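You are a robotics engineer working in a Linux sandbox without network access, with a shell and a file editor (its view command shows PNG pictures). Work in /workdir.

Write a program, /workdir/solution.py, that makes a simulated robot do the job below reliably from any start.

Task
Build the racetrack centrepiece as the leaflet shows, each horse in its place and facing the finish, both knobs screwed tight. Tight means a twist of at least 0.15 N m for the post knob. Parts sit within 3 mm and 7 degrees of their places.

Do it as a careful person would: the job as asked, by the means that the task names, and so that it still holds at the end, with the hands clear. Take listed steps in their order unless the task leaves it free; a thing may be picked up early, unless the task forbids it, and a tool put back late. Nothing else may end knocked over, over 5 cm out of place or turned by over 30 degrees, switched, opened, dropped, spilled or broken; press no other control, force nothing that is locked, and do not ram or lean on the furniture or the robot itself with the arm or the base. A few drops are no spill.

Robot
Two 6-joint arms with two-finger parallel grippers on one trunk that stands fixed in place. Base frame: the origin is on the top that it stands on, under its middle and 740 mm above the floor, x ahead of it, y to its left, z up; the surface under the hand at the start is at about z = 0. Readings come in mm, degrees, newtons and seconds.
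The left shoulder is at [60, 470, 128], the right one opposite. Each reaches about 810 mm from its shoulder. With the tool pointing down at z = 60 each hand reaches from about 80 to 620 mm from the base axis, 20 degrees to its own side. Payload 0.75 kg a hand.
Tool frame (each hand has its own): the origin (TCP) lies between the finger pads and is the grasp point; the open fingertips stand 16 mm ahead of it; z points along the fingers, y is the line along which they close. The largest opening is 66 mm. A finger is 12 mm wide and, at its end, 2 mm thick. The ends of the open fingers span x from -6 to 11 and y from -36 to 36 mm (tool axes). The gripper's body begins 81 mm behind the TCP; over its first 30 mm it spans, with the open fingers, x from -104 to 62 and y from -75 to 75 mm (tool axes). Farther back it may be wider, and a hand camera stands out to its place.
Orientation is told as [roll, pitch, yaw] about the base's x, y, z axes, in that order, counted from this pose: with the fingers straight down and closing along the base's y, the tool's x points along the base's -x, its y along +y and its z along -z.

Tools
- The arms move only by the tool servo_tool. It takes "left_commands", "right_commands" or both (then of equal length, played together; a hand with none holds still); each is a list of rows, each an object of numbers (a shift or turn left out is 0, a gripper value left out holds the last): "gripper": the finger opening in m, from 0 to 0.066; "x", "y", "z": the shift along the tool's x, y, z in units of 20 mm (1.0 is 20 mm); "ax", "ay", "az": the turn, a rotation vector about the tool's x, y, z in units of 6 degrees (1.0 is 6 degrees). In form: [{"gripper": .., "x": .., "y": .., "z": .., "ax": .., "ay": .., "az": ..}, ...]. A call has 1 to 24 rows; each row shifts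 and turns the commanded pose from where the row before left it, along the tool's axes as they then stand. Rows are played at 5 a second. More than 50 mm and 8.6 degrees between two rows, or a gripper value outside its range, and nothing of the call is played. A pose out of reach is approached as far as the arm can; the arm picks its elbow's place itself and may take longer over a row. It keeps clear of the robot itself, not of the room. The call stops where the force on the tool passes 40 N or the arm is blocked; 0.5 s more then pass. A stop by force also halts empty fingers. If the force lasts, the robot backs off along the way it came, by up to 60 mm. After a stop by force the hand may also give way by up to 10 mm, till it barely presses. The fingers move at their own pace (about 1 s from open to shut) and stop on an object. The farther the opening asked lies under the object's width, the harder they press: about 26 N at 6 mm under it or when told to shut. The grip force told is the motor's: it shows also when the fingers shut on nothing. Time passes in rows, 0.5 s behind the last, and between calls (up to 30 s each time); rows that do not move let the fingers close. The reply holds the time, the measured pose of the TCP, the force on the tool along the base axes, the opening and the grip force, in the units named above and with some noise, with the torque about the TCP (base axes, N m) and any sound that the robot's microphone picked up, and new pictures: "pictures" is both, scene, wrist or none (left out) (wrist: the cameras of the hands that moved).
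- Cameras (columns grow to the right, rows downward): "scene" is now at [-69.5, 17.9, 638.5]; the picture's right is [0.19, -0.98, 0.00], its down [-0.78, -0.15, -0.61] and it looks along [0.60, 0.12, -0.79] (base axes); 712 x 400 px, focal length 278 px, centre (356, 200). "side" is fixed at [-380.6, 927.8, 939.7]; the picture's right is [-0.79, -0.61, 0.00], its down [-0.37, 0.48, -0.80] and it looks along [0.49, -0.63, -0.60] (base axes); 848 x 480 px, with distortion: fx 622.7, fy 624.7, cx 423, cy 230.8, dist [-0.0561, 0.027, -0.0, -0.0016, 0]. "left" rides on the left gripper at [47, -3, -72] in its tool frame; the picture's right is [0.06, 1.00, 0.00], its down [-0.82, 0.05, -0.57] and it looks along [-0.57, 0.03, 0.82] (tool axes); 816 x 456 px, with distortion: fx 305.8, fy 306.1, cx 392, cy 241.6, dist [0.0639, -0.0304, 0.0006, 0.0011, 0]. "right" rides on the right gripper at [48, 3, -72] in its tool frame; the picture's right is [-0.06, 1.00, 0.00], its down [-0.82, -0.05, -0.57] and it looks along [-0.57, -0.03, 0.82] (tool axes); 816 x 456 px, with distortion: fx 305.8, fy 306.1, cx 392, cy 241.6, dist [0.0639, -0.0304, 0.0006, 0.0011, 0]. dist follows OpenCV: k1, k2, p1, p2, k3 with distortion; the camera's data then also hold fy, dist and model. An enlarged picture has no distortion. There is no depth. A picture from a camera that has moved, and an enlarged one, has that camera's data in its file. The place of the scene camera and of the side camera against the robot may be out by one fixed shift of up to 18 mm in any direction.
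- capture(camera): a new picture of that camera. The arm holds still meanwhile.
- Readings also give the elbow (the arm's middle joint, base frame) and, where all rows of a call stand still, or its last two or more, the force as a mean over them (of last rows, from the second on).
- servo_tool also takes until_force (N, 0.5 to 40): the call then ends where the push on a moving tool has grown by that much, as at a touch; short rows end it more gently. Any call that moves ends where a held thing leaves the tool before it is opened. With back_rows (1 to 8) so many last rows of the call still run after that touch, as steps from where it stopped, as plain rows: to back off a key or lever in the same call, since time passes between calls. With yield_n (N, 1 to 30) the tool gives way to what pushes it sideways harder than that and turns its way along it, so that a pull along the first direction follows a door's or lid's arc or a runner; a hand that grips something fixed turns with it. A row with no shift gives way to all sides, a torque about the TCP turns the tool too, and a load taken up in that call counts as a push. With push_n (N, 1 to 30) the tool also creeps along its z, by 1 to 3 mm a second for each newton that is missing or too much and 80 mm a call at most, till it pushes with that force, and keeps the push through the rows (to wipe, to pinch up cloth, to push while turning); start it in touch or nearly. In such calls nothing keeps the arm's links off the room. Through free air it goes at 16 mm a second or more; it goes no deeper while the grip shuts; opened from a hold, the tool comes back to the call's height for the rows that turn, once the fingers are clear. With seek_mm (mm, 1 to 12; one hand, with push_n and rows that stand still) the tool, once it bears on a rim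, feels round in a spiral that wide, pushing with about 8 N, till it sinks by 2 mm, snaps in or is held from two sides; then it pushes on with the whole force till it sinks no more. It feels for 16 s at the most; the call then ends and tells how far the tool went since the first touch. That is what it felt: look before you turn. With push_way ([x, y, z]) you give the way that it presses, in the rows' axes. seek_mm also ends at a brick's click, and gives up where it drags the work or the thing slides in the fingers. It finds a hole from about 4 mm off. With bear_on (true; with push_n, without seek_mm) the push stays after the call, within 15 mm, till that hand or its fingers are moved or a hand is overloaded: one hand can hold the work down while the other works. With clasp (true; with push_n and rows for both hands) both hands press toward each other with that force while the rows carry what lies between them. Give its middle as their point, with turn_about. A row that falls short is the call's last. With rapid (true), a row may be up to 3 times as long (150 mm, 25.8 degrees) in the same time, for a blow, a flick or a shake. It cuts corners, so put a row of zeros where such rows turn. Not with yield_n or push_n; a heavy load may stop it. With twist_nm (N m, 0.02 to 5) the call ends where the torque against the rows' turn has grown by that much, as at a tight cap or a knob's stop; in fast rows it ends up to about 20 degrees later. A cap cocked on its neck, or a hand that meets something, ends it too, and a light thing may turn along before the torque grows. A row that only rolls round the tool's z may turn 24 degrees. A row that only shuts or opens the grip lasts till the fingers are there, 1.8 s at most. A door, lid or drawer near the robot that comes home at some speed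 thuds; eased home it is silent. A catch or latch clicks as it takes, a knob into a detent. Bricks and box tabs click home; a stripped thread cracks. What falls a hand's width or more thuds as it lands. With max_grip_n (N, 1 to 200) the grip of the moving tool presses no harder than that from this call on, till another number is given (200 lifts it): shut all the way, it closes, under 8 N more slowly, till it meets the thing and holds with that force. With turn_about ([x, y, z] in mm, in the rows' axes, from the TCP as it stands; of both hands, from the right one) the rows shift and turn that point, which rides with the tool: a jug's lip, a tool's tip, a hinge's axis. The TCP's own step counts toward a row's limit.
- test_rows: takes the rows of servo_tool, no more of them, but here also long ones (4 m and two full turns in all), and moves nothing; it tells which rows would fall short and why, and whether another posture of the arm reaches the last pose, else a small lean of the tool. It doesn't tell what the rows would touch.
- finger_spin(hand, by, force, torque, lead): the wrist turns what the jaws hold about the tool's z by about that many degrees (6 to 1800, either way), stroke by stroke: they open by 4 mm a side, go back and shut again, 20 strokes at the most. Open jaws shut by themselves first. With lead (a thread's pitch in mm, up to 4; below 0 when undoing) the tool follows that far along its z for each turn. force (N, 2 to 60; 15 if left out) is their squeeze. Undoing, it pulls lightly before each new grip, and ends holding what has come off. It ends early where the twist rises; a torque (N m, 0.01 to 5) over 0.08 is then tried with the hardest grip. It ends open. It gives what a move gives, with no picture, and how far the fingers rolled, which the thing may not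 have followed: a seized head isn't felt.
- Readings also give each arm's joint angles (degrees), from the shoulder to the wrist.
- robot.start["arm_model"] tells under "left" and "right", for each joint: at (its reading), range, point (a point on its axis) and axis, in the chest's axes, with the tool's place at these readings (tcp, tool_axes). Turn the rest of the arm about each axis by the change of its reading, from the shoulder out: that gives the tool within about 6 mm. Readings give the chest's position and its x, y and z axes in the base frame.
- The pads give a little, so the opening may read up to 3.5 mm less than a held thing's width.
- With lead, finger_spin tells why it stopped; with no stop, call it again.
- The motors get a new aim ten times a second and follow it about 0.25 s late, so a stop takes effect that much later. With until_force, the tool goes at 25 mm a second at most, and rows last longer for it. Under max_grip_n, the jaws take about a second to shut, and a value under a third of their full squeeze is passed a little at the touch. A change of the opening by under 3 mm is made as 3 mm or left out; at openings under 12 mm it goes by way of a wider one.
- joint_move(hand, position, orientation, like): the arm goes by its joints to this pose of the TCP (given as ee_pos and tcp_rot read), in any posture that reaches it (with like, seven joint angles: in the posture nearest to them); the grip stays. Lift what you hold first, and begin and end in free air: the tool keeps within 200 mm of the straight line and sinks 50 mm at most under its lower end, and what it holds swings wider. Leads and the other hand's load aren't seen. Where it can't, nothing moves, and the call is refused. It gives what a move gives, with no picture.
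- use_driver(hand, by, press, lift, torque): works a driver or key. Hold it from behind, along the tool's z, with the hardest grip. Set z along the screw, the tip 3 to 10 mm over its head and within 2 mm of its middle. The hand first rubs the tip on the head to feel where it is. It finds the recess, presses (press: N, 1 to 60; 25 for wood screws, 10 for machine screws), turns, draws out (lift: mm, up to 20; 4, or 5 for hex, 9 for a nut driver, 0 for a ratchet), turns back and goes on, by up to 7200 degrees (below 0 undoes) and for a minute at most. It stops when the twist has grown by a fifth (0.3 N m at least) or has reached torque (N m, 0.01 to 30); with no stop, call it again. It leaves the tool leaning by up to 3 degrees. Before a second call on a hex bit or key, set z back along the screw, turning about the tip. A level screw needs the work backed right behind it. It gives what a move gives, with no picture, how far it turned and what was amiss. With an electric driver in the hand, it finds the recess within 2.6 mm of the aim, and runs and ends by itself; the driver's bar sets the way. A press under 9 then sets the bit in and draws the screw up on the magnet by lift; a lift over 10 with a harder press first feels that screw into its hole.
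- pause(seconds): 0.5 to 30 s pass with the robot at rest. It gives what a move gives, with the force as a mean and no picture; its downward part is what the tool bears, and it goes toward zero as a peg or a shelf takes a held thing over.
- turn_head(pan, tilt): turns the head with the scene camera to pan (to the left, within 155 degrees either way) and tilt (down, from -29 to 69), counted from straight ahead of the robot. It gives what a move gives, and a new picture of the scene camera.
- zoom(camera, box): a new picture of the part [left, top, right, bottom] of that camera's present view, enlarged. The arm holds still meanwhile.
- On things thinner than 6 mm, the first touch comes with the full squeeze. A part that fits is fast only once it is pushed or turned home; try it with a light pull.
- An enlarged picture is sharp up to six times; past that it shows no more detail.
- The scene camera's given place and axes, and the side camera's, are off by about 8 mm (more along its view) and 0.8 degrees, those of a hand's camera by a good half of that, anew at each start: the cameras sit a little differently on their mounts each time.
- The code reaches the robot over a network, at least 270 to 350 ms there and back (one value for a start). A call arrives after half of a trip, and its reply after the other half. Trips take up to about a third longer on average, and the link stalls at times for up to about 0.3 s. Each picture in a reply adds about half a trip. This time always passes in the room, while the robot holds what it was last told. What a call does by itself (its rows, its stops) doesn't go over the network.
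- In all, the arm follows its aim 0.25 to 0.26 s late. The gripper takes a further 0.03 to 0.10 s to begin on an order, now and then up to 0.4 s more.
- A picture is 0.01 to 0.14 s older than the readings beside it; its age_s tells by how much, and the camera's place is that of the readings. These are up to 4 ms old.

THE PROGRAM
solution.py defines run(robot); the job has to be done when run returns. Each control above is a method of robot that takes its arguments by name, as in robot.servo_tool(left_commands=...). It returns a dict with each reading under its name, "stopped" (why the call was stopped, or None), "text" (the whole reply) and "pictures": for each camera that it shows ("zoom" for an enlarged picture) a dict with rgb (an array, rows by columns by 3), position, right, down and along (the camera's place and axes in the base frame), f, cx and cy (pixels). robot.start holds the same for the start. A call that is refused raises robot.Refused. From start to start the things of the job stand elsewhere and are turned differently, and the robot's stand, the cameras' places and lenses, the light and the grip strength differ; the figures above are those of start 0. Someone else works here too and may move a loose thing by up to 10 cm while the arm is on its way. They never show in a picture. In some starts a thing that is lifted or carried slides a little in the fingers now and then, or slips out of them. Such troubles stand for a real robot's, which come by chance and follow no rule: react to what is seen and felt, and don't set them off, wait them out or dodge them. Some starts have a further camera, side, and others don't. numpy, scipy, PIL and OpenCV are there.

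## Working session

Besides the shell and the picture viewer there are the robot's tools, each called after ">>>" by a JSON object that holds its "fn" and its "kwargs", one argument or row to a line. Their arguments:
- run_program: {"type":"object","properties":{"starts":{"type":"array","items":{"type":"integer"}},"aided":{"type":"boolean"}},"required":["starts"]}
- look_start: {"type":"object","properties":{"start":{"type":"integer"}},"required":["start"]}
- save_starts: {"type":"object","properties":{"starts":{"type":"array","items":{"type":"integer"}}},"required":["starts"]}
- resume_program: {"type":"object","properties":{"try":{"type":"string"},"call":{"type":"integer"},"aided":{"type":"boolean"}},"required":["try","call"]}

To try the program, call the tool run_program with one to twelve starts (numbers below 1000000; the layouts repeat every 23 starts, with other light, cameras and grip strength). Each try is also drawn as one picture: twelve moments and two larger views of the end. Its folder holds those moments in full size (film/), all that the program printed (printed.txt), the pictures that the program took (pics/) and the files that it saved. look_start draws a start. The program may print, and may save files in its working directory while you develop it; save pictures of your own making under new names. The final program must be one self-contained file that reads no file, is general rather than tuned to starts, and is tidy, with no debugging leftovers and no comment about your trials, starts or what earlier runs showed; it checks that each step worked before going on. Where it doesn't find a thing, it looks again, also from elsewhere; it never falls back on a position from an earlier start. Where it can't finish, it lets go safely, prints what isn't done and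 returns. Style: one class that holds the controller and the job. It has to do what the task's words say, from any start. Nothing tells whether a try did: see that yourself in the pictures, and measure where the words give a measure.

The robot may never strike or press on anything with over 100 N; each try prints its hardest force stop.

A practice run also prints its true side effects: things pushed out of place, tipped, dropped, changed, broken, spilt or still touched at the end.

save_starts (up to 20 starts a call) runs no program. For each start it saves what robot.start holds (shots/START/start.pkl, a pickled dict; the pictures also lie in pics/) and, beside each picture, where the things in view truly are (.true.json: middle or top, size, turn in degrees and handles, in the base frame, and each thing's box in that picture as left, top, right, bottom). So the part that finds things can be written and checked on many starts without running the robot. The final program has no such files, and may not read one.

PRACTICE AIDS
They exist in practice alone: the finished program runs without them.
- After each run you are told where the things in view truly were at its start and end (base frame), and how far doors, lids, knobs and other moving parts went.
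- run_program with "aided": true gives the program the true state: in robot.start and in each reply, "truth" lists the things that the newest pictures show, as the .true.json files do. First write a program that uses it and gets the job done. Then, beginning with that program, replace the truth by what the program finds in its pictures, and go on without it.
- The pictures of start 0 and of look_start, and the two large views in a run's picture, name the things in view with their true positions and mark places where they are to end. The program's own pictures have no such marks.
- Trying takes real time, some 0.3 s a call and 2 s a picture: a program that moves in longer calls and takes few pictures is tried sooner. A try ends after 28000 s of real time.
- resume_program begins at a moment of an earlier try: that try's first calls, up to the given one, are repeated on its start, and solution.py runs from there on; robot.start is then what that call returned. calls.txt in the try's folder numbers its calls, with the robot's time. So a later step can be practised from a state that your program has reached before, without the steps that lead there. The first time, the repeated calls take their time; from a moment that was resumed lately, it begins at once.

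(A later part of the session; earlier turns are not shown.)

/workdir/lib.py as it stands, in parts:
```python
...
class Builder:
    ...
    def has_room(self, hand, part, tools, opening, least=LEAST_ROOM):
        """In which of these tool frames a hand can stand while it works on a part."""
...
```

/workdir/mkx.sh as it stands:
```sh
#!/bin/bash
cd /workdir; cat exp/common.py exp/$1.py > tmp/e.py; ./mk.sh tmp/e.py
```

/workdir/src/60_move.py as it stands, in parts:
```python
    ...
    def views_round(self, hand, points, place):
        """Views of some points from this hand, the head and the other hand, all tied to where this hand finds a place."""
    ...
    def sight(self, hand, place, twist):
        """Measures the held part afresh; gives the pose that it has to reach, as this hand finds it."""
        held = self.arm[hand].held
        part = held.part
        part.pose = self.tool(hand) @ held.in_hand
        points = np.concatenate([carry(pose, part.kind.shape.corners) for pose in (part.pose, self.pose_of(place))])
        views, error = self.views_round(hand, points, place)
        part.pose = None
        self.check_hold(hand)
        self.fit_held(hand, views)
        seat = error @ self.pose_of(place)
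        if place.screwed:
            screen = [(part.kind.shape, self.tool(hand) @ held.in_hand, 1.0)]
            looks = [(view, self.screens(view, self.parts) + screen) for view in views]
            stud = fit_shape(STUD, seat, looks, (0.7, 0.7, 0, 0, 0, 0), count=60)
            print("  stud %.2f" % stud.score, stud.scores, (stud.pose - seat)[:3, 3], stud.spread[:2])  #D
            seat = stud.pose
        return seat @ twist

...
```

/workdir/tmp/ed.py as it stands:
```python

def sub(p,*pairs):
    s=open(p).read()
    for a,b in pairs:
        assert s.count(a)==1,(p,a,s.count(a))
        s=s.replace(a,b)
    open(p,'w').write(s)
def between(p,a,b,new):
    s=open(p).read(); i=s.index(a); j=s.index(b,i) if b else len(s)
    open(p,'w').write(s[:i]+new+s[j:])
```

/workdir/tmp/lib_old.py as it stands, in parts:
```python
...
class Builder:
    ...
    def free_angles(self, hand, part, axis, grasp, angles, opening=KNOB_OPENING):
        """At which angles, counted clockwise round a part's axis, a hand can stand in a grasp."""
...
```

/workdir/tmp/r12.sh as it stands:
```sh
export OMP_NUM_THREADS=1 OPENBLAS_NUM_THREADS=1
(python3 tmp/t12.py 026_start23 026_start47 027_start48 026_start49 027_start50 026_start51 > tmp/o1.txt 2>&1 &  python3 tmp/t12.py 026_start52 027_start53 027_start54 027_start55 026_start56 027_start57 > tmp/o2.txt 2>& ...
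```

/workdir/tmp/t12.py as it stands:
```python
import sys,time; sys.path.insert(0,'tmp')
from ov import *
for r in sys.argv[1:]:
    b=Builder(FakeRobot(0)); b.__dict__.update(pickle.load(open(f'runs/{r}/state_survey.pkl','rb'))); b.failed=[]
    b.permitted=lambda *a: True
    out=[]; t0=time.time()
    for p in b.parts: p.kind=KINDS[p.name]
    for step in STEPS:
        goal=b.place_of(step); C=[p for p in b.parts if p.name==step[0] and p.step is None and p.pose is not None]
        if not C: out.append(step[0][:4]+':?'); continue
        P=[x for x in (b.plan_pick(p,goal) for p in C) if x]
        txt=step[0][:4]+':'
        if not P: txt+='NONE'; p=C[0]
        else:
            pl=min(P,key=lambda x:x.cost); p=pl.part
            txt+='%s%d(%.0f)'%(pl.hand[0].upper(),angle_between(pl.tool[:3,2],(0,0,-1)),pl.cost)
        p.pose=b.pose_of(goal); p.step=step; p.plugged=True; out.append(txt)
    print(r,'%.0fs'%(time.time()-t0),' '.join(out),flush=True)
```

```bash
cd /workdir && cat > tmp/e1.py <<'EOF'
from ed import *
sub('src/60_move.py',('''        views, error = self.views_round(hand, points, place)
        part.pose = None
''','''        try:
            views, error = self.views_round(hand, points, place)
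        finally:
            part.pose = None
'''))
EOF
python3 tmp/e1.py && ./mkx.sh e9
cat src/20_calib.py; timeout 500 bash tmp/r12.sh 2>&1 | cut -c1-260 | tail -40
```

```text
    # ------------------------------------------------------------ finding the board and calibrating on it

    def scene_view(self, reply, key):
        picture = reply["pictures"][key]
        return make_view(picture, told_pose(picture) if self.scene_pose is None else self.scene_pose, self.gains["scene"])

    def hand_view(self, hand, picture):
        return make_view(picture, self.tool(hand) @ self.arm[hand].mount, self.gains[hand])

    def wrist_view(self, hand, reply=None):
        reply = reply if reply and hand in reply.get("pictures", {}) else self.call("capture", camera=hand)
        return self.hand_view(hand, reply["pictures"][hand])

    def zoom(self, camera, points, margin=1.15):
        """An enlarged picture that holds these points."""
        whole = self.overview if camera == "scene" else self.hand_view(camera, self.arm[camera].picture)
        pixels = project(whole, points)
        size = np.array(whole.rgb.shape[1::-1])
        half = np.clip((np.ptp(pixels, axis=0) * margin / size).max(), 1 / 6, 1) * size / 2
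        middle = np.clip((pixels.min(0) + pixels.max(0)) / 2, half, size - half)
        box = np.r_[np.floor(middle - half), np.ceil(middle + half)].clip(0, np.r_[size, size])
        reply = self.call("zoom", camera=camera, box=[int(edge) for edge in box])
        return make_view(reply["pictures"]["zoom"], whole.pose, self.gains[camera])

    def balance(self, camera):
        """Takes out a camera's colour cast, going by the table in front of the board."""
        spots = carry(self.board, skin(block(BOARD_X, (BOARD_Y[0] - 140, BOARD_Y[0] - 20), (-BOARD_HEIGHT, -BOARD_HEIGHT))))
        view = self.zoom(camera, spots)
        pixels = project(view, spots)
        colours = sample(view.rgb, pixels)
        colours = colours[in_picture(view, pixels) & (colours.min(1) > 70) & (colours.max(1) < 250)]
        if len(colours) > 0.2 * len(spots):
            self.gains[camera] = np.clip(self.gains[camera] * TABLE_COLOUR / np.median(colours / colours[:, 1:2], 0), 0.8, 1.25)
        print("  gains", camera, len(colours), len(spots), self.gains[camera])  #D

    def rough_board(self, view):
        """Lays the two green strips of the board over a whole scene picture."""
        red, green, blue = np.moveaxis(view.rgb.astype(np.float32), -1, 0)
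        grass = cv2.GaussianBlur(((green - np.maximum(red, blue)) > 0.1 * (green + 20)).astype(np.float32), (0, 0), 1.2)
        x, y = (grid.ravel() for grid in np.meshgrid(np.arange(BOARD_X[0] - 30, BOARD_X[1] + 30, 14),
                                                     np.arange(BOARD_Y[0] - 30, BOARD_Y[1] + 30, 10)))
        strips = ((x > BOARD_X[0]) & (x < BOARD_X[1]) & (y > BOARD_Y[0]) & (y < BOARD_Y[1]) & (np.abs(y) > TRACK_Y))
        spots = onto_level(view, np.argwhere(grass > 0.8)[:, ::-1], BOARD_HEIGHT) if (grass > 0.8).any() else []
        if len(spots) < 50:
            return None
        middle = (np.mean(BOARD_X), np.mean(BOARD_Y), 0)
        best = np.r_[np.median(spots, 0)[:2], 0]
        for reach, step, swing, swing_step in ((120, 20, 180, 12), (24, 6, 12, 3), (6, 2, 3, 1)):
            shifts = np.arange(-reach, reach + 1, step)
            trials = best + np.stack(np.meshgrid(shifts, shifts, np.arange(-swing, swing + 1, swing_step)), -1).reshape(-1, 3)
            poses = frame(turn(2, trials[:, 2]), np.c_[trials[:, :2], np.full(len(trials), BOARD_HEIGHT)]) @ shift(*np.negative(middle))
            scores = np.concatenate([sample(grass, project(view, carry(part, np.c_[x, y, 0 * x]))) @ (2.0 * strips - 1)
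                                     for part in np.array_split(poses, 20)])
            best = trials[scores.argmax()]
        return poses[scores.argmax()] if scores.max() > 0.4 * strips.sum() else None

    def camera_by_holes(self, view, slack, widest=31):
        """The camera's frame in the board's, from the holes in its picture; slack is the prediction's doubt in mm."""
        spots = dark_spots(view.rgb, widest)
        holes = carry(self.board, HOLES)
        if len(spots) < 6:
            return None
        seen = onto_level(view, spots, self.board[2, 3])[:, :2]
        spot, hole = np.nonzero(norm(seen[:, None] - holes[:, :2], axis=2) < slack)
        best = (0, None)
        for angle in np.linspace(-1, 1, 5) * slack / 8:
            for scale in 1 + np.linspace(-1, 1, 5) * slack / 450:
                laid = (holes[None, :, :2] - holes[hole, None, :2]) @ turn(2, angle)[:2, :2].T * scale + seen[spot, None]
                gaps = norm(laid[:, :, None] - seen, axis=3)
                scores = np.maximum(0, 1 - gaps.min(2) / 8).sum(1)
                if len(scores) and scores.max() > best[0]:
                    best = (scores.max(), gaps[scores.argmax()])
        if best[1] is None:
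            return None
        gaps, limit, step = best[1], 7, np.zeros(6)
        for limit_after in (8, 4, 2, 1.2, 1.0):
            found = gaps.min(1) < limit
            if found.sum() < 5:
                return None
            points, pixels = holes[found], spots[gaps.argmin(1)[found]]
            result = least_squares(lambda s: (project(view, points, view.pose @ motion(s)) - pixels).ravel(),
                                   step, loss="soft_l1", f_scale=0.3)
            step = result.x
            gaps, limit = norm(project(view, holes, view.pose @ motion(step))[:, None] - spots, axis=2), limit_after
        found = gaps.min(1) < limit
        if found.sum() < 8 or np.linalg.svd(holes[found] - holes[found].mean(0))[1][1] < 60:
            return None
        return Record(pose=inv(self.board) @ view.pose @ motion(step), doubt=0.3 ** 2 * inv(result.jac.T @ result.jac))

    def find_board(self):
        """Turns the head to the board and ties the scene camera to it."""
        for pan, tilt in ((None, None), (0, 55), (25, 55), (-25, 55), (0, 40), (0, 68)):
            self.scene_pose = None
            reply = self.call("capture", camera="scene") if pan is None else self.call("turn_head", pan=pan, tilt=tilt)
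            view = self.scene_view(reply, "scene")
            self.board = self.rough_board(view)
            if self.board is None:
                continue
            towards = carry(self.board, (-140, -40, 0)) - view.pose[:3, 3]
            self.overview = self.scene_view(self.call("turn_head", pan=float(heading(towards)), tilt=58.0), "scene")
            corners = [(x, y, 0) for x in BOARD_X for y in BOARD_Y]
            camera = self.camera_by_holes(self.zoom("scene", carry(self.board, corners), 1.05), 40, 21)
            if camera is not None:
                self.scene_on_board = camera.pose
                self.overview.pose = self.scene_pose = self.board @ self.scene_on_board
                return
        raise Trouble("the board was not found")

    def solve_calibration(self):
        """Fits joint offsets, sag, camera mounts and the board's place to all sightings of the board."""
        first = self.board
        doubt = np.r_[8, 8, 8, 1, np.tile([1, 1.2, 1.5, 4, 4, 4, 4, 4, 7, 0.4, 0.4, 0.4, 0.5, 0.5, 0.5], 2)]
        doubt[:4] = (40, 40, 0.7, 5)
        groups = {hand: [np.array(column) for column in zip(*[s[1:] for s in self.sightings if s[0] == hand])]
                  for hand in HANDS}

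        def unpack(values):
            board = shift(z=BOARD_HEIGHT - first[2, 3]) @ first @ motion(np.r_[values[:3], 0, 0, values[3]])
            return board, dict(zip(HANDS, values[4:].reshape(2, -1)))

        def misfit(values):
            board, arms = unpack(values)
            out = [values / doubt]
            for hand, own in arms.items():
                if groups[hand]:
                    motors, cameras, weights = groups[hand]
                    tools = self.forward(hand, motors + self.joint_error(hand, motors, own[:6], own[12:]))
                    gap = amount(inv(tools @ self.arm[hand].told_mount @ motion(own[6:12])) @ board @ cameras)
                    out.append((weights @ gap[..., None]).ravel())
            return np.concatenate(out)

        result = least_squares(misfit, np.zeros(len(doubt)), loss="soft_l1", f_scale=2.0, x_scale=doubt)
        self.board, arms = unpack(result.x)
        for hand, own in arms.items():
            arm = self.arm[hand]
            arm.offsets, arm.mount, arm.sag = own[:6], arm.told_mount @ motion(own[6:12]), own[12:]
        self.overview.pose = self.scene_pose = self.board @ self.scene_on_board
        return result

    def tool_frame(self, hand, point, lean=0.0, bearing=0.0, roll=0.0):
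        """A tool frame at a point; the fingers lean towards a bearing counted from the arm's own line."""
        along = heading(np.asarray(point, float) - self.arm[hand].shoulder)
        return frame(turn(2, along + bearing) @ turn(1, -lean) @ turn(2, roll - bearing) @ TOOL_DOWN, point)

    def parked(self, hand):
        """A posture beside the work in which the hand's camera watches the board, once that has been found."""
        arm = self.arm[hand]
        if self.board is None:
            return self.inverse(hand, self.tool_frame(hand, arm.shoulder * (1, 1, 0) + (270, 0, 300), 10))
        middle = carry(self.board, (-130, 0, 0))
        side = np.sign(arm.shoulder[1])
        point = np.array([330, side * max(abs(arm.shoulder[1]), side * middle[1] + 430), 280])
        lean = angle_between(middle - point - (0, 0, 70), (0, 0, -1)) - 40
        return self.inverse(hand, frame(turn(2, heading(middle - point)) @ turn(1, -lean) @ TOOL_DOWN, point))

    def park(self, hand):
        """Takes a hand out of the other's way and out of the scene camera's."""
        if np.abs(self.joints(hand) - self.parked(hand)).max() > 6:
            self.travel(hand, self.parked(hand), None if self.arm[hand].held else WIDEST)

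    def wake(self, hand):
        """Draws the arm in from wherever it starts."""
        parked = self.parked(hand)
        self.swing(hand, np.r_[self.joints(hand)[0], parked[1:]], parked, grip=WIDEST)
        self.restart_command(hand, parked)

    def note_sighting(self, hand, view):
        """Adds a hand camera's view of the board to the calibration."""
        camera = self.camera_by_holes(view, 50 if sum(s[0] == hand for s in self.sightings) < 2 else 25)
        if camera is not None:
            wobble = np.diag(np.square([0.5, 0.5, 0.5, 0.1, 0.1, 0.1]))
            self.sightings.append((hand, self.read_joints(hand), camera.pose, inv(np.linalg.cholesky(camera.doubt + wobble))))
            self.solve_calibration()
        print("  sighting", hand, None if camera is None else amount(inv(view.pose) @ self.board @ camera.pose), None if camera is None else amount(inv(self.tool(hand) @ self.arm[hand].mount) @ self.board @ camera.pose))  #D

    def calibrate(self, hand):
        """Looks at the board from a spread of postures, near and far."""
        arm = self.arm[hand]
        foot, side = arm.shoulder * (1, 1, 0), arm.side
        middle = carry(self.board, (-130, 0, 0))
        full, bearing = norm((middle - foot)[:2]), heading(middle - foot)
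        postures = []
        for short, aside, height, lean, way, roll in (
                (100, 0, 230, 0, 0, 0), (60, 0, 150, 20, 0, 50), (10, -4, 130, 25, 40, 110), (40, 5, 140, 25, 90, 20),
                (170, 3, 170, 0, 0, -20), (30, -5, 130, 25, -80, -60), (0, 0, 140, 30, -20, -120), (130, 0, 190, 25, 0, 0)):
            span = min(full - short, 525 + 160 * np.sin(np.radians(lean)) * np.cos(np.radians(way)))
            points = [foot + turn(2, bearing + aside) @ (span - less, 0, height) for less in range(0, 100, 10)]
            joints = self.inverse(hand, np.array([self.tool_frame(hand, point, lean, way * side, roll * side) for point in points]))
            postures.extend(joints[(joints[:, 2] - arm.bend > 25) & (joints[:, 4] > 22)][:1])
        for joints in postures:
            reply = self.swing(hand, joints, rest=1, picture=True)
            self.note_sighting(hand, self.wrist_view(hand, reply))
        self.swing(hand, self.parked(hand), rest=2)
        self.note_sighting(hand, self.zoom(hand, carry(self.board, HOLES)))
        if sum(sighting[0] == hand for sighting in self.sightings) < 4:
            raise Trouble(f"the {hand} hand's camera hardly saw the board")

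026_start23 7s purp:R45(5) yell:R29(2) blue:R29(2) red :R3(0) fenc:L14(2) fenc:L3(0) fenc:L3(0) fenc:L14(1) bush:R0(4) bush:R14(2) podi:R0(4) trop:L29(2) post:L45(4) post:L14(0) bann:R0(0) knob:L12(15) knob:L12(10)
026_start47 6s purp:R7(4) yell:R29(2) blue:R29(3) red :R7(0) fenc:L14(1) fenc:L0(0) fenc:L0(0) fenc:L14(1) bush:R0(4) bush:R29(3) podi:R0(4) trop:L7(0) post:L29(2) post:L7(0) bann:R7(2) knob:L11(17) knob:L26(10)
027_start48 6s purp:R29(2) yell:R3(0) blue:R7(0) red :R3(0) fenc:L29(4) fenc:L4(0) fenc:L0(0) fenc:L14(1) bush:L45(4) bush:R7(0) podi:R14(2) trop:L14(1) post:L45(4) post:L29(2) bann:R0(0) knob:L11(10) knob:L48(11)
026_start49 5s purp:L14(1) yell:L29(2) blue:L14(0) red :L14(1) fenc:L7(1) fenc:L0(0) fenc:L0(0) fenc:L14(1) bush:L7(0) bush:L29(1) podi:L29(4) trop:L0(0) post:L7(0) post:L0(0) bann:R19(12) knob:L27(18) knob:L30(14)
027_start50 3s purp:R29(2) yell:R7(0) blue:R14(1) red :R0(0) fenc:L14(3) fenc:L0(0) fenc:L0(0) fenc:L14(1) bush:R0(5) bush:R7(0) podi:R29(4) trop:L14(0) post:L45(4) post:L29(2) bann:R0(0) knob:L12(10) knob:L11(10)
026_start51 3s purp:R29(3) yell:R7(0) blue:R14(1) red :R0(0) fenc:L29(5) fenc:L4(0) fenc:L0(0) fenc:L14(1) bush:L14(1) bush:R7(0) podi:? trop:L14(1) post:L45(5) post:L29(2) bann:R0(0) knob:L12(10) knob:L11(9)
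026_start52 5s purp:R14(1) yell:R0(0) blue:R3(0) red :R0(0) fenc:L29(5) fenc:L3(0) fenc:L0(0) fenc:L14(1) bush:R29(3) bush:R0(0) podi:R14(1) trop:L14(1) post:L29(6) post:L29(2) bann:R0(0) knob:L12(9) knob:L2(11)
027_start53 5s purp:R29(2) yell:R7(0) blue:R14(1) red :R0(0) fenc:L29(4) fenc:L0(0) fenc:L0(0) fenc:L14(1) bush:L14(1) bush:R7(0) podi:R14(3) trop:L14(1) post:L45(5) post:L29(2) bann:R0(0) knob:L11(9) knob:L26(10)
027_start54 3s purp:R29(3) yell:R14(0) blue:R14(1) red :R0(0) fenc:L7(1) fenc:L0(0) fenc:L0(0) fenc:L14(1) bush:R0(4) bush:R7(0) podi:R14(4) trop:L3(0) post:L14(1) post:L7(0) bann:R0(0) knob:L2(10) knob:L26(10)
027_start55 3s purp:R29(2) yell:R7(0) blue:R14(1) red :R0(0) fenc:L14(3) fenc:L0(0) fenc:L0(0) fenc:L14(1) bush:R0(5) bush:R7(0) podi:R14(3) trop:L14(0) post:L45(4) post:L14(1) bann:R29(4) knob:L12(9) knob:L12(9)
026_start56 3s purp:R29(3) yell:R7(0) blue:R14(1) red :R0(0) fenc:L14(2) fenc:L0(0) fenc:L0(0) fenc:L14(1) bush:R3(5) bush:R7(1) podi:R29(5) trop:L14(0) post:L45(4) post:L14(1) bann:R7(0) knob:L11(10) knob:L12(10)
027_start57 4s purp:L29(2) yell:R45(5) blue:L14(1) red :R30(2) fenc:L7(1) fenc:L0(0) fenc:L3(0) fenc:L14(1) bush:R3(4) bush:R22(6) podi:R14(4) trop:? post:L14(1) post:L0(0) bann:R29(5) knob:L11(19) knob:L12(10)
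```

>>> {"fn": "run_program", "kwargs": {
  "starts": [12,14,17,18,22,35,36,37,38,39,41,45]
}}

```text
start 12: the program ran to its end; ended at 1777 s after 1209 calls; force stops 0; side effects: none; picture: runs/033_start12/film.png
truly, at the start (base frame, mm): track fence middle [195.0, 345.0, 30.0], turned -94.0 degrees; track fence middle [245.0, 342.0, 30.0], turned -94.0 degrees; track fence middle [295.0, 338.0, 30.0], turned -94.0 degrees; track fence middle [345.0, 336.0, 30.0], turned -94.0 degrees; red racehorse middle [319.0, -239.0, 38.0], turned -91.0 degrees; blue racehorse middle [220.0, -237.0, 38.0], turned -91.0 degrees; yellow racehorse middle [369.0, -240.0, 38.0], turned -91.0 degrees; purple racehorse middle [269.0, -238.0, 38.0], turned -91.0 degrees; finish post middle [290.0, 426.0, 26.0], turned 163.0 degrees; finish post middle [306.0, 438.0, 73.0], turned -94.0 degrees; finish banner middle [546.0, -331.0, 13.0], turned 75.0 degrees; rose bush middle [299.0, -444.0, 26.0], turned 144.0 degrees; rose bush middle [340.0, -169.0, 26.0], turned -145.0 degrees; podium middle [461.0, -339.0, 16.0], turned 33.0 degrees; gold trophy middle [193.0, 529.0, 21.0], turned 164.0 degrees; post knob middle [573.0, 261.0, 12.0], turned -118.0 degrees
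truly, at the end (base frame, mm): track fence middle [392.0, 17.0, 32.0], turned -91.0 degrees; track fence middle [223.0, 21.0, 32.0], turned -91.0 degrees; track fence middle [395.0, 152.0, 32.0], turned -91.0 degrees; track fence middle [225.0, 156.0, 32.0], turned -91.0 degrees; red racehorse middle [290.0, -19.0, 40.0], turned -91.0 degrees; blue racehorse middle [362.0, 75.0, 40.0], turned -91.0 degrees; yellow racehorse middle [257.0, 102.0, 40.0], turned -91.0 degrees; purple racehorse middle [329.0, 170.0, 40.0], turned -91.0 degrees; finish post middle [221.0, -82.0, 75.0], turned -95.0 degrees; finish post middle [390.0, -86.0, 75.0], turned -5.0 degrees; finish banner middle [305.0, -84.0, 118.0], turned -1.0 degrees; rose bush middle [435.0, 144.0, 35.0], turned -92.0 degrees; rose bush middle [431.0, -18.0, 35.0], turned -163.0 degrees; podium middle [434.0, 63.0, 25.0], turned 144.0 degrees; gold trophy middle [434.0, 63.0, 55.0], turned 103.0 degrees; post knob middle [221.0, -82.0, 147.0], turned -99.0 degrees
left [] t 1775.0

start 14: the program ran to its end; ended at 1647 s after 1035 calls; force stops 0; side effects: none; picture: runs/033_start14/film.png
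truly, at the start (base frame, mm): track fence middle [362.0, 358.0, 30.0], turned -99.0 degrees; track fence middle [412.0, 350.0, 30.0], turned -99.0 degrees; track fence middle [461.0, 342.0, 30.0], turned -99.0 degrees; track fence middle [511.0, 334.0, 30.0], turned -99.0 degrees; red racehorse middle [402.0, -201.0, 38.0], turned -94.0 degrees; blue racehorse middle [303.0, -193.0, 38.0], turned -94.0 degrees; yellow racehorse middle [452.0, -204.0, 38.0], turned -94.0 degrees; purple racehorse middle [352.0, -197.0, 38.0], turned -94.0 degrees; finish post middle [403.0, 453.0, 73.0], turned -99.0 degrees; finish post middle [482.0, 440.0, 73.0], turned -99.0 degrees; finish banner middle [606.0, -352.0, 13.0], turned -67.0 degrees; rose bush middle [225.0, -381.0, 26.0], turned -1.0 degrees; rose bush middle [299.0, -455.0, 13.0], turned 154.0 degrees; podium middle [136.0, -355.0, 16.0], turned 99.0 degrees; gold trophy middle [228.0, 413.0, 21.0], turned 148.0 degrees; post knob middle [623.0, 285.0, 12.0], turned 45.0 degrees
truly, at the end (base frame, mm): track fence middle [273.0, 39.0, 32.0], turned -94.0 degrees; track fence middle [452.0, 162.0, 32.0], turned -94.0 degrees; track fence middle [283.0, 174.0, 32.0], turned 86.0 degrees; track fence middle [443.0, 27.0, 32.0], turned -94.0 degrees; red racehorse middle [338.0, -4.0, 40.0], turned -94.0 degrees; blue racehorse middle [414.0, 86.0, 40.0], turned -94.0 degrees; yellow racehorse middle [311.0, 118.0, 40.0], turned -94.0 degrees; purple racehorse middle [386.0, 183.0, 40.0], turned -94.0 degrees; finish post middle [266.0, -64.0, 75.0], turned 172.0 degrees; finish post middle [435.0, -76.0, 75.0], turned 82.0 degrees; finish banner middle [350.0, -71.0, 118.0], turned -4.0 degrees; rose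 bush middle [491.0, 151.0, 35.0], turned 89.0 degrees; rose bush middle [481.0, -9.0, 35.0], turned -124.0 degrees; podium middle [486.0, 71.0, 25.0], turned 152.0 degrees; gold trophy middle [486.0, 71.0, 55.0], turned -156.0 degrees; post knob middle [435.0, -76.0, 146.0], turned 38.0 degrees
left [] t 1645.2

start 17: the program ran to its end; ended at 1487 s after 1023 calls; force stops 0; side effects: none; picture: runs/033_start17/film.png
truly, at the start (base frame, mm): track fence middle [306.0, 236.0, 30.0], turned -87.0 degrees; track fence middle [356.0, 239.0, 30.0], turned -87.0 degrees; track fence middle [406.0, 242.0, 30.0], turned -87.0 degrees; track fence middle [456.0, 245.0, 30.0], turned -87.0 degrees; red racehorse middle [336.0, -359.0, 38.0], turned -83.0 degrees; blue racehorse middle [237.0, -370.0, 38.0], turned -83.0 degrees; yellow racehorse middle [386.0, -353.0, 38.0], turned -83.0 degrees; purple racehorse middle [287.0, -364.0, 38.0], turned -83.0 degrees; finish post middle [325.0, 337.0, 73.0], turned -87.0 degrees; finish post middle [405.0, 342.0, 73.0], turned -87.0 degrees; finish banner middle [478.0, -351.0, 13.0], turned -95.0 degrees; rose bush middle [114.0, -33.0, 26.0], turned 66.0 degrees; rose bush middle [161.0, -246.0, 26.0], turned -112.0 degrees; podium middle [607.0, -323.0, 16.0], turned 92.0 degrees; gold trophy middle [527.0, 448.0, 21.0], turned 84.0 degrees; post knob middle [584.0, 310.0, 12.0], turned 51.0 degrees
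truly, at the end (base frame, mm): track fence middle [443.0, 60.0, 32.0], turned -95.0 degrees; track fence middle [263.0, -61.0, 32.0], turned -95.0 degrees; track fence middle [274.0, 74.0, 32.0], turned 85.0 degrees; track fence middle [432.0, -75.0, 32.0], turned -95.0 degrees; red racehorse middle [327.0, -104.0, 40.0], turned -95.0 degrees; blue racehorse middle [405.0, -16.0, 40.0], turned -95.0 degrees; yellow racehorse middle [303.0, 18.0, 40.0], turned -95.0 degrees; purple racehorse middle [378.0, 82.0, 40.0], turned -95.0 degrees; finish post middle [424.0, -178.0, 75.0], turned 172.0 degrees; finish post middle [254.0, -164.0, 75.0], turned -99.0 degrees; finish banner middle [339.0, -172.0, 118.0], turned 175.0 degrees; rose bush middle [483.0, 48.0, 35.0], turned 149.0 degrees; rose bush middle [470.0, -112.0, 35.0], turned -157.0 degrees; podium middle [477.0, -32.0, 25.0], turned 123.0 degrees; gold trophy middle [476.0, -32.0, 55.0], turned 94.0 degrees; post knob middle [254.0, -164.0, 146.0], turned 84.0 degrees
left [] t 1485.2

start 18: the program ran to its end; ended at 1658 s after 1148 calls; force stops 0; side effects: none; picture: runs/033_start18/film.png
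truly, at the start (base frame, mm): track fence middle [223.0, 442.0, 30.0], turned -85.0 degrees; track fence middle [273.0, 446.0, 30.0], turned -85.0 degrees; track fence middle [323.0, 450.0, 30.0], turned -85.0 degrees; track fence middle [373.0, 454.0, 30.0], turned -85.0 degrees; red racehorse middle [370.0, -161.0, 38.0], turned -90.0 degrees; blue racehorse middle [270.0, -161.0, 38.0], turned -90.0 degrees; yellow racehorse middle [420.0, -160.0, 38.0], turned -90.0 degrees; purple racehorse middle [320.0, -161.0, 38.0], turned -90.0 degrees; finish post middle [240.0, 544.0, 73.0], turned -85.0 degrees; finish post middle [320.0, 550.0, 73.0], turned -85.0 degrees; finish banner middle [571.0, -263.0, 13.0], turned -78.0 degrees; rose bush middle [138.0, -151.0, 26.0], turned 107.0 degrees; rose bush middle [97.0, -251.0, 26.0], turned 129.0 degrees; podium middle [331.0, -377.0, 16.0], turned -93.0 degrees; gold trophy middle [622.0, 396.0, 21.0], turned 62.0 degrees; post knob middle [144.0, 290.0, 12.0], turned 19.0 degrees
truly, at the end (base frame, mm): track fence middle [255.0, 82.0, 32.0], turned -91.0 degrees; track fence middle [425.0, 78.0, 32.0], turned -91.0 degrees; track fence middle [428.0, 213.0, 32.0], turned -91.0 degrees; track fence middle [258.0, 216.0, 32.0], turned -91.0 degrees; red racehorse middle [322.0, 42.0, 40.0], turned -91.0 degrees; blue racehorse middle [395.0, 135.0, 40.0], turned -92.0 degrees; yellow racehorse middle [290.0, 162.0, 40.0], turned -91.0 degrees; purple racehorse middle [362.0, 231.0, 40.0], turned -91.0 degrees; finish post middle [253.0, -22.0, 75.0], turned 175.0 degrees; finish post middle [423.0, -25.0, 75.0], turned -5.0 degrees; finish banner middle [339.0, -23.0, 118.0], turned 179.0 degrees; rose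 bush middle [468.0, 204.0, 35.0], turned 171.0 degrees; rose bush middle [465.0, 43.0, 36.0], turned 161.0 degrees; podium middle [467.0, 124.0, 25.0], turned 32.0 degrees; gold trophy middle [467.0, 123.0, 55.0], turned 50.0 degrees; post knob middle [253.0, -21.0, 147.0], turned 150.0 degrees
left [] t 1655.8

start 22: the program ran to its end; ended at 1476 s after 988 calls; force stops 0; side effects: none; picture: runs/033_start22/film.png
truly, at the start (base frame, mm): track fence middle [128.0, 239.0, 30.0], turned -88.0 degrees; track fence middle [178.0, 241.0, 30.0], turned -88.0 degrees; track fence middle [228.0, 242.0, 30.0], turned -88.0 degrees; track fence middle [278.0, 243.0, 30.0], turned -88.0 degrees; red racehorse middle [404.0, -303.0, 38.0], turned -85.0 degrees; blue racehorse middle [305.0, -312.0, 38.0], turned -85.0 degrees; yellow racehorse middle [454.0, -299.0, 38.0], turned -85.0 degrees; purple racehorse middle [354.0, -308.0, 38.0], turned -85.0 degrees; finish post middle [150.0, 340.0, 73.0], turned -88.0 degrees; finish post middle [230.0, 342.0, 73.0], turned -88.0 degrees; finish banner middle [613.0, -423.0, 13.0], turned 138.0 degrees; rose bush middle [116.0, -303.0, 26.0], turned -170.0 degrees; rose bush middle [282.0, -579.0, 13.0], turned -62.0 degrees; podium middle [393.0, -523.0, 16.0], turned -39.0 degrees; gold trophy middle [489.0, 320.0, 21.0], turned -103.0 degrees; post knob middle [418.0, 208.0, 12.0], turned -23.0 degrees
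truly, at the end (base frame, mm): track fence middle [437.0, -56.0, 32.0], turned -84.0 degrees; track fence middle [422.0, 79.0, 32.0], turned -84.0 degrees; track fence middle [253.0, 60.0, 32.0], turned 96.0 degrees; track fence middle [267.0, -74.0, 32.0], turned -84.0 degrees; red racehorse middle [339.0, -105.0, 40.0], turned -84.0 degrees; blue racehorse middle [398.0, -3.0, 40.0], turned -84.0 degrees; yellow racehorse middle [291.0, 11.0, 40.0], turned -84.0 degrees; purple racehorse middle [354.0, 88.0, 40.0], turned -84.0 degrees; finish post middle [447.0, -158.0, 75.0], turned 3.0 degrees; finish post middle [278.0, -177.0, 75.0], turned 92.0 degrees; finish banner middle [362.0, -168.0, 118.0], turned -174.0 degrees; rose bush middle [481.0, -84.0, 35.0], turned 143.0 degrees; rose bush middle [463.0, 75.0, 35.0], turned 65.0 degrees; podium middle [472.0, -5.0, 25.0], turned 148.0 degrees; gold trophy middle [472.0, -5.0, 55.0], turned -81.0 degrees; post knob middle [447.0, -158.0, 146.0], turned 56.0 degrees
left [] t 1473.8

start 35: the program ran to its end; ended at 4314 s after 2106 calls; force stops 0; side effects: none; picture: runs/033_start35/film.png
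truly, at the start (base frame, mm): track fence middle [195.0, 345.0, 30.0], turned -94.0 degrees; track fence middle [245.0, 342.0, 30.0], turned -94.0 degrees; track fence middle [295.0, 338.0, 30.0], turned -94.0 degrees; track fence middle [345.0, 336.0, 30.0], turned -94.0 degrees; red racehorse middle [319.0, -239.0, 38.0], turned -91.0 degrees; blue racehorse middle [220.0, -237.0, 38.0], turned -91.0 degrees; yellow racehorse middle [369.0, -240.0, 38.0], turned -91.0 degrees; purple racehorse middle [269.0, -238.0, 38.0], turned -91.0 degrees; finish post middle [290.0, 426.0, 26.0], turned 163.0 degrees; finish post middle [306.0, 438.0, 73.0], turned -94.0 degrees; finish banner middle [546.0, -331.0, 13.0], turned 75.0 degrees; rose bush middle [299.0, -444.0, 26.0], turned 144.0 degrees; rose bush middle [340.0, -169.0, 26.0], turned -145.0 degrees; podium middle [461.0, -339.0, 16.0], turned 33.0 degrees; gold trophy middle [193.0, 529.0, 21.0], turned 164.0 degrees; post knob middle [573.0, 261.0, 12.0], turned -118.0 degrees
truly, at the end (base frame, mm): track fence middle [392.0, 18.0, 32.0], turned -91.0 degrees; track fence middle [222.0, 21.0, 32.0], turned -91.0 degrees; track fence middle [395.0, 152.0, 32.0], turned -91.0 degrees; track fence middle [225.0, 156.0, 32.0], turned -91.0 degrees; red racehorse middle [289.0, -18.0, 40.0], turned -91.0 degrees; blue racehorse middle [361.0, 75.0, 40.0], turned -91.0 degrees; yellow racehorse middle [257.0, 103.0, 40.0], turned -91.0 degrees; purple racehorse middle [328.0, 171.0, 40.0], turned -91.0 degrees; finish post middle [390.0, -86.0, 75.0], turned -91.0 degrees; finish post middle [357.0, 407.0, 72.0], turned -106.0 degrees; finish banner middle [546.0, -331.0, 13.0], turned 75.0 degrees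; rose bush middle [435.0, 144.0, 35.0], turned -107.0 degrees; rose bush middle [431.0, -16.0, 35.0], turned -164.0 degrees; podium middle [434.0, 63.0, 25.0], turned 147.0 degrees; gold trophy middle [434.0, 63.0, 55.0], turned 103.0 degrees; post knob middle [573.0, 261.0, 12.0], turned -118.0 degrees
left ['post', 'banner', 'knob', 'knob'] t 4310.9

start 36: the program ran to its end; ended at 1614 s after 1059 calls; force stops 0; side effects: none; picture: runs/033_start36/film.png
truly, at the start (base frame, mm): track fence middle [210.0, 263.0, 30.0], turned -75.0 degrees; track fence middle [258.0, 276.0, 30.0], turned -75.0 degrees; track fence middle [306.0, 289.0, 30.0], turned -75.0 degrees; track fence middle [355.0, 302.0, 30.0], turned -75.0 degrees; red racehorse middle [402.0, -310.0, 38.0], turned -81.0 degrees; blue racehorse middle [304.0, -326.0, 38.0], turned -81.0 degrees; yellow racehorse middle [452.0, -301.0, 38.0], turned -81.0 degrees; purple racehorse middle [353.0, -318.0, 38.0], turned -81.0 degrees; finish post middle [208.0, 366.0, 73.0], turned -75.0 degrees; finish post middle [286.0, 387.0, 73.0], turned -75.0 degrees; finish banner middle [661.0, -401.0, 13.0], turned -26.0 degrees; rose bush middle [244.0, -456.0, 26.0], turned 158.0 degrees; rose bush middle [148.0, -181.0, 26.0], turned -117.0 degrees; podium middle [218.0, -364.0, 16.0], turned -37.0 degrees; gold trophy middle [479.0, 415.0, 21.0], turned 100.0 degrees; post knob middle [588.0, 252.0, 12.0], turned -123.0 degrees
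truly, at the end (base frame, mm): track fence middle [435.0, -61.0, 32.0], turned 96.0 degrees; track fence middle [421.0, 74.0, 32.0], turned -84.0 degrees; track fence middle [252.0, 57.0, 32.0], turned 96.0 degrees; track fence middle [265.0, -77.0, 32.0], turned -85.0 degrees; red racehorse middle [337.0, -108.0, 40.0], turned -84.0 degrees; blue racehorse middle [397.0, -7.0, 40.0], turned -85.0 degrees; yellow racehorse middle [290.0, 8.0, 40.0], turned -84.0 degrees; purple racehorse middle [353.0, 85.0, 40.0], turned -85.0 degrees; finish post middle [275.0, -180.0, 75.0], turned 1.0 degrees; finish post middle [444.0, -163.0, 75.0], turned 3.0 degrees; finish banner middle [360.0, -172.0, 118.0], turned 6.0 degrees; rose bush middle [478.0, -90.0, 35.0], turned 170.0 degrees; rose bush middle [463.0, 70.0, 35.0], turned -121.0 degrees; podium middle [470.0, -10.0, 25.0], turned 126.0 degrees; gold trophy middle [470.0, -10.0, 55.0], turned 108.0 degrees; post knob middle [444.0, -164.0, 147.0], turned 64.0 degrees
left [] t 1611.7

start 37: the program ran to its end; ended at 1677 s after 1061 calls; force stops 0; side effects: none; picture: runs/033_start37/film.png
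truly, at the start (base frame, mm): track fence middle [362.0, 358.0, 30.0], turned -99.0 degrees; track fence middle [412.0, 350.0, 30.0], turned -99.0 degrees; track fence middle [461.0, 342.0, 30.0], turned -99.0 degrees; track fence middle [511.0, 334.0, 30.0], turned -99.0 degrees; red racehorse middle [402.0, -201.0, 38.0], turned -94.0 degrees; blue racehorse middle [303.0, -193.0, 38.0], turned -94.0 degrees; yellow racehorse middle [452.0, -204.0, 38.0], turned -94.0 degrees; purple racehorse middle [352.0, -197.0, 38.0], turned -94.0 degrees; finish post middle [403.0, 453.0, 73.0], turned -99.0 degrees; finish post middle [482.0, 440.0, 73.0], turned -99.0 degrees; finish banner middle [606.0, -352.0, 13.0], turned -67.0 degrees; rose bush middle [225.0, -381.0, 26.0], turned -1.0 degrees; rose bush middle [299.0, -455.0, 13.0], turned 154.0 degrees; podium middle [136.0, -355.0, 16.0], turned 99.0 degrees; gold trophy middle [228.0, 413.0, 21.0], turned 148.0 degrees; post knob middle [623.0, 285.0, 12.0], turned 45.0 degrees
truly, at the end (base frame, mm): track fence middle [274.0, 39.0, 32.0], turned -94.0 degrees; track fence middle [453.0, 162.0, 32.0], turned -94.0 degrees; track fence middle [283.0, 174.0, 32.0], turned 86.0 degrees; track fence middle [443.0, 27.0, 32.0], turned -94.0 degrees; red racehorse middle [339.0, -3.0, 40.0], turned -94.0 degrees; blue racehorse middle [416.0, 86.0, 40.0], turned -94.0 degrees; yellow racehorse middle [312.0, 118.0, 40.0], turned -94.0 degrees; purple racehorse middle [388.0, 183.0, 40.0], turned -94.0 degrees; finish post middle [267.0, -64.0, 75.0], turned 172.0 degrees; finish post middle [436.0, -76.0, 75.0], turned 82.0 degrees; finish banner middle [352.0, -71.0, 118.0], turned -4.0 degrees; rose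 bush middle [492.0, 151.0, 35.0], turned 59.0 degrees; rose bush middle [482.0, -9.0, 35.0], turned -125.0 degrees; podium middle [488.0, 71.0, 25.0], turned 149.0 degrees; gold trophy middle [488.0, 70.0, 55.0], turned -156.0 degrees; post knob middle [436.0, -76.0, 146.0], turned 26.0 degrees
left [] t 1674.4

start 38: the program ran to its end; ended at 1671 s after 1063 calls; force stops 0; side effects: none; picture: runs/033_start38/film.png
truly, at the start (base frame, mm): track fence middle [240.0, 369.0, 30.0], turned -94.0 degrees; track fence middle [289.0, 365.0, 30.0], turned -94.0 degrees; track fence middle [339.0, 362.0, 30.0], turned -94.0 degrees; track fence middle [389.0, 359.0, 30.0], turned -94.0 degrees; red racehorse middle [404.0, -246.0, 38.0], turned -82.0 degrees; blue racehorse middle [305.0, -260.0, 38.0], turned -82.0 degrees; yellow racehorse middle [453.0, -239.0, 38.0], turned -82.0 degrees; purple racehorse middle [354.0, -253.0, 38.0], turned -82.0 degrees; finish post middle [271.0, 467.0, 73.0], turned -94.0 degrees; finish post middle [351.0, 462.0, 73.0], turned -94.0 degrees; finish banner middle [539.0, -266.0, 13.0], turned 102.0 degrees; rose bush middle [684.0, -185.0, 26.0], turned -126.0 degrees; rose bush middle [198.0, -328.0, 26.0], turned 128.0 degrees; podium middle [623.0, -201.0, 16.0], turned -81.0 degrees; gold trophy middle [258.0, 585.0, 21.0], turned -13.0 degrees; post knob middle [625.0, 342.0, 12.0], turned -45.0 degrees
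truly, at the end (base frame, mm): track fence middle [399.0, 52.0, 32.0], turned -84.0 degrees; track fence middle [229.0, 34.0, 32.0], turned -84.0 degrees; track fence middle [385.0, 186.0, 32.0], turned -84.0 degrees; track fence middle [215.0, 168.0, 32.0], turned -84.0 degrees; red racehorse middle [301.0, 4.0, 40.0], turned -84.0 degrees; blue racehorse middle [361.0, 105.0, 40.0], turned -84.0 degrees; yellow racehorse middle [254.0, 120.0, 40.0], turned -84.0 degrees; purple racehorse middle [316.0, 196.0, 40.0], turned -84.0 degrees; finish post middle [240.0, -68.0, 75.0], turned -177.0 degrees; finish post middle [408.0, -51.0, 75.0], turned 2.0 degrees; finish banner middle [324.0, -60.0, 118.0], turned 6.0 degrees; rose bush middle [442.0, 23.0, 35.0], turned -73.0 degrees; rose bush middle [426.0, 182.0, 35.0], turned -151.0 degrees; podium middle [434.0, 103.0, 25.0], turned -134.0 degrees; gold trophy middle [434.0, 103.0, 55.0], turned -112.0 degrees; post knob middle [408.0, -51.0, 146.0], turned 109.0 degrees
left [] t 1668.3

start 39: the program ran to its end; ended at 1723 s after 1090 calls; force stops 0; side effects: none; picture: runs/033_start39/film.png
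truly, at the start (base frame, mm): track fence middle [200.0, 250.0, 30.0], turned -73.0 degrees; track fence middle [248.0, 264.0, 30.0], turned -73.0 degrees; track fence middle [295.0, 279.0, 30.0], turned -73.0 degrees; track fence middle [343.0, 294.0, 30.0], turned -73.0 degrees; red racehorse middle [318.0, -300.0, 38.0], turned -84.0 degrees; blue racehorse middle [218.0, -310.0, 38.0], turned -84.0 degrees; yellow racehorse middle [368.0, -296.0, 38.0], turned -84.0 degrees; purple racehorse middle [268.0, -305.0, 38.0], turned -84.0 degrees; finish post middle [194.0, 353.0, 73.0], turned -73.0 degrees; finish post middle [270.0, 376.0, 73.0], turned -73.0 degrees; finish banner middle [568.0, -311.0, 13.0], turned 169.0 degrees; rose bush middle [461.0, -469.0, 26.0], turned 131.0 degrees; rose bush middle [232.0, -413.0, 33.0], turned 148.0 degrees; podium middle [60.0, -180.0, 16.0], turned -173.0 degrees; gold trophy middle [529.0, 347.0, 21.0], turned -167.0 degrees; post knob middle [453.0, 279.0, 12.0], turned 63.0 degrees
truly, at the end (base frame, mm): track fence middle [347.0, 96.0, 32.0], turned -85.0 degrees; track fence middle [190.0, -54.0, 32.0], turned -85.0 degrees; track fence middle [178.0, 81.0, 32.0], turned 95.0 degrees; track fence middle [359.0, -39.0, 32.0], turned -85.0 degrees; red racehorse middle [261.0, -85.0, 40.0], turned -85.0 degrees; blue racehorse middle [322.0, 15.0, 40.0], turned -85.0 degrees; yellow racehorse middle [215.0, 31.0, 40.0], turned -85.0 degrees; purple racehorse middle [279.0, 107.0, 40.0], turned -85.0 degrees; finish post middle [199.0, -156.0, 75.0], turned -89.0 degrees; finish post middle [369.0, -141.0, 75.0], turned 2.0 degrees; finish banner middle [285.0, -148.0, 118.0], turned -174.0 degrees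; rose bush middle [389.0, 91.0, 35.0], turned -71.0 degrees; rose bush middle [403.0, -68.0, 35.0], turned 111.0 degrees; podium middle [396.0, 12.0, 25.0], turned -62.0 degrees; gold trophy middle [396.0, 11.0, 55.0], turned -176.0 degrees; post knob middle [369.0, -141.0, 146.0], turned 89.0 degrees
left [] t 1720.5

start 41: the program ran to its end; ended at 1626 s after 1116 calls; force stops 0; side effects: none; picture: runs/033_start41/film.png
truly, at the start (base frame, mm): track fence middle [223.0, 442.0, 30.0], turned -85.0 degrees; track fence middle [273.0, 446.0, 30.0], turned -85.0 degrees; track fence middle [323.0, 450.0, 30.0], turned -85.0 degrees; track fence middle [373.0, 454.0, 30.0], turned -85.0 degrees; red racehorse middle [370.0, -161.0, 38.0], turned -90.0 degrees; blue racehorse middle [270.0, -161.0, 38.0], turned -90.0 degrees; yellow racehorse middle [420.0, -160.0, 38.0], turned -90.0 degrees; purple racehorse middle [320.0, -161.0, 38.0], turned -90.0 degrees; finish post middle [240.0, 544.0, 73.0], turned -85.0 degrees; finish post middle [320.0, 550.0, 73.0], turned -85.0 degrees; finish banner middle [571.0, -263.0, 13.0], turned -78.0 degrees; rose bush middle [138.0, -151.0, 26.0], turned 107.0 degrees; rose bush middle [97.0, -251.0, 26.0], turned 129.0 degrees; podium middle [331.0, -377.0, 16.0], turned -93.0 degrees; gold trophy middle [622.0, 396.0, 21.0], turned 62.0 degrees; post knob middle [144.0, 290.0, 12.0], turned 19.0 degrees
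truly, at the end (base frame, mm): track fence middle [255.0, 82.0, 32.0], turned -91.0 degrees; track fence middle [425.0, 78.0, 32.0], turned -91.0 degrees; track fence middle [428.0, 213.0, 32.0], turned -91.0 degrees; track fence middle [258.0, 217.0, 32.0], turned -91.0 degrees; red racehorse middle [322.0, 43.0, 40.0], turned -91.0 degrees; blue racehorse middle [394.0, 136.0, 40.0], turned -91.0 degrees; yellow racehorse middle [290.0, 164.0, 40.0], turned -91.0 degrees; purple racehorse middle [362.0, 231.0, 40.0], turned -91.0 degrees; finish post middle [253.0, -21.0, 75.0], turned 174.0 degrees; finish post middle [423.0, -25.0, 75.0], turned -5.0 degrees; finish banner middle [337.0, -23.0, 118.0], turned 179.0 degrees; rose bush middle [468.0, 204.0, 35.0], turned 179.0 degrees; rose bush middle [465.0, 44.0, 35.0], turned 157.0 degrees; podium middle [467.0, 125.0, 25.0], turned 53.0 degrees; gold trophy middle [467.0, 124.0, 55.0], turned 47.0 degrees; post knob middle [253.0, -21.0, 146.0], turned 113.0 degrees
left [] t 1624.5

start 45: the program ran to its end; ended at 1605 s after 1103 calls; force stops 0; side effects: none; picture: runs/033_start45/film.png
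truly, at the start (base frame, mm): track fence middle [128.0, 239.0, 30.0], turned -88.0 degrees; track fence middle [178.0, 241.0, 30.0], turned -88.0 degrees; track fence middle [228.0, 242.0, 30.0], turned -88.0 degrees; track fence middle [278.0, 243.0, 30.0], turned -88.0 degrees; red racehorse middle [404.0, -303.0, 38.0], turned -85.0 degrees; blue racehorse middle [305.0, -312.0, 38.0], turned -85.0 degrees; yellow racehorse middle [454.0, -299.0, 38.0], turned -85.0 degrees; purple racehorse middle [354.0, -308.0, 38.0], turned -85.0 degrees; finish post middle [150.0, 340.0, 73.0], turned -88.0 degrees; finish post middle [230.0, 342.0, 73.0], turned -88.0 degrees; finish banner middle [613.0, -423.0, 13.0], turned 138.0 degrees; rose bush middle [116.0, -303.0, 26.0], turned -170.0 degrees; rose bush middle [282.0, -579.0, 13.0], turned -62.0 degrees; podium middle [393.0, -523.0, 16.0], turned -39.0 degrees; gold trophy middle [489.0, 320.0, 21.0], turned -103.0 degrees; post knob middle [418.0, 208.0, 12.0], turned -23.0 degrees
truly, at the end (base frame, mm): track fence middle [435.0, -56.0, 32.0], turned -84.0 degrees; track fence middle [420.0, 79.0, 32.0], turned -84.0 degrees; track fence middle [251.0, 59.0, 32.0], turned 97.0 degrees; track fence middle [266.0, -75.0, 32.0], turned -84.0 degrees; red racehorse middle [338.0, -105.0, 40.0], turned -83.0 degrees; blue racehorse middle [397.0, -2.0, 40.0], turned -84.0 degrees; yellow racehorse middle [290.0, 11.0, 40.0], turned -84.0 degrees; purple racehorse middle [351.0, 88.0, 40.0], turned -84.0 degrees; finish post middle [447.0, -158.0, 75.0], turned 3.0 degrees; finish post middle [278.0, -177.0, 75.0], turned 92.0 degrees; finish banner middle [362.0, -168.0, 118.0], turned -173.0 degrees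; rose bush middle [479.0, -85.0, 35.0], turned 155.0 degrees; rose bush middle [461.0, 76.0, 35.0], turned 66.0 degrees; podium middle [470.0, -4.0, 25.0], turned 152.0 degrees; gold trophy middle [469.0, -4.0, 55.0], turned -81.0 degrees; post knob middle [447.0, -158.0, 146.0], turned 74.0 degrees
left [] t 1602.6
```

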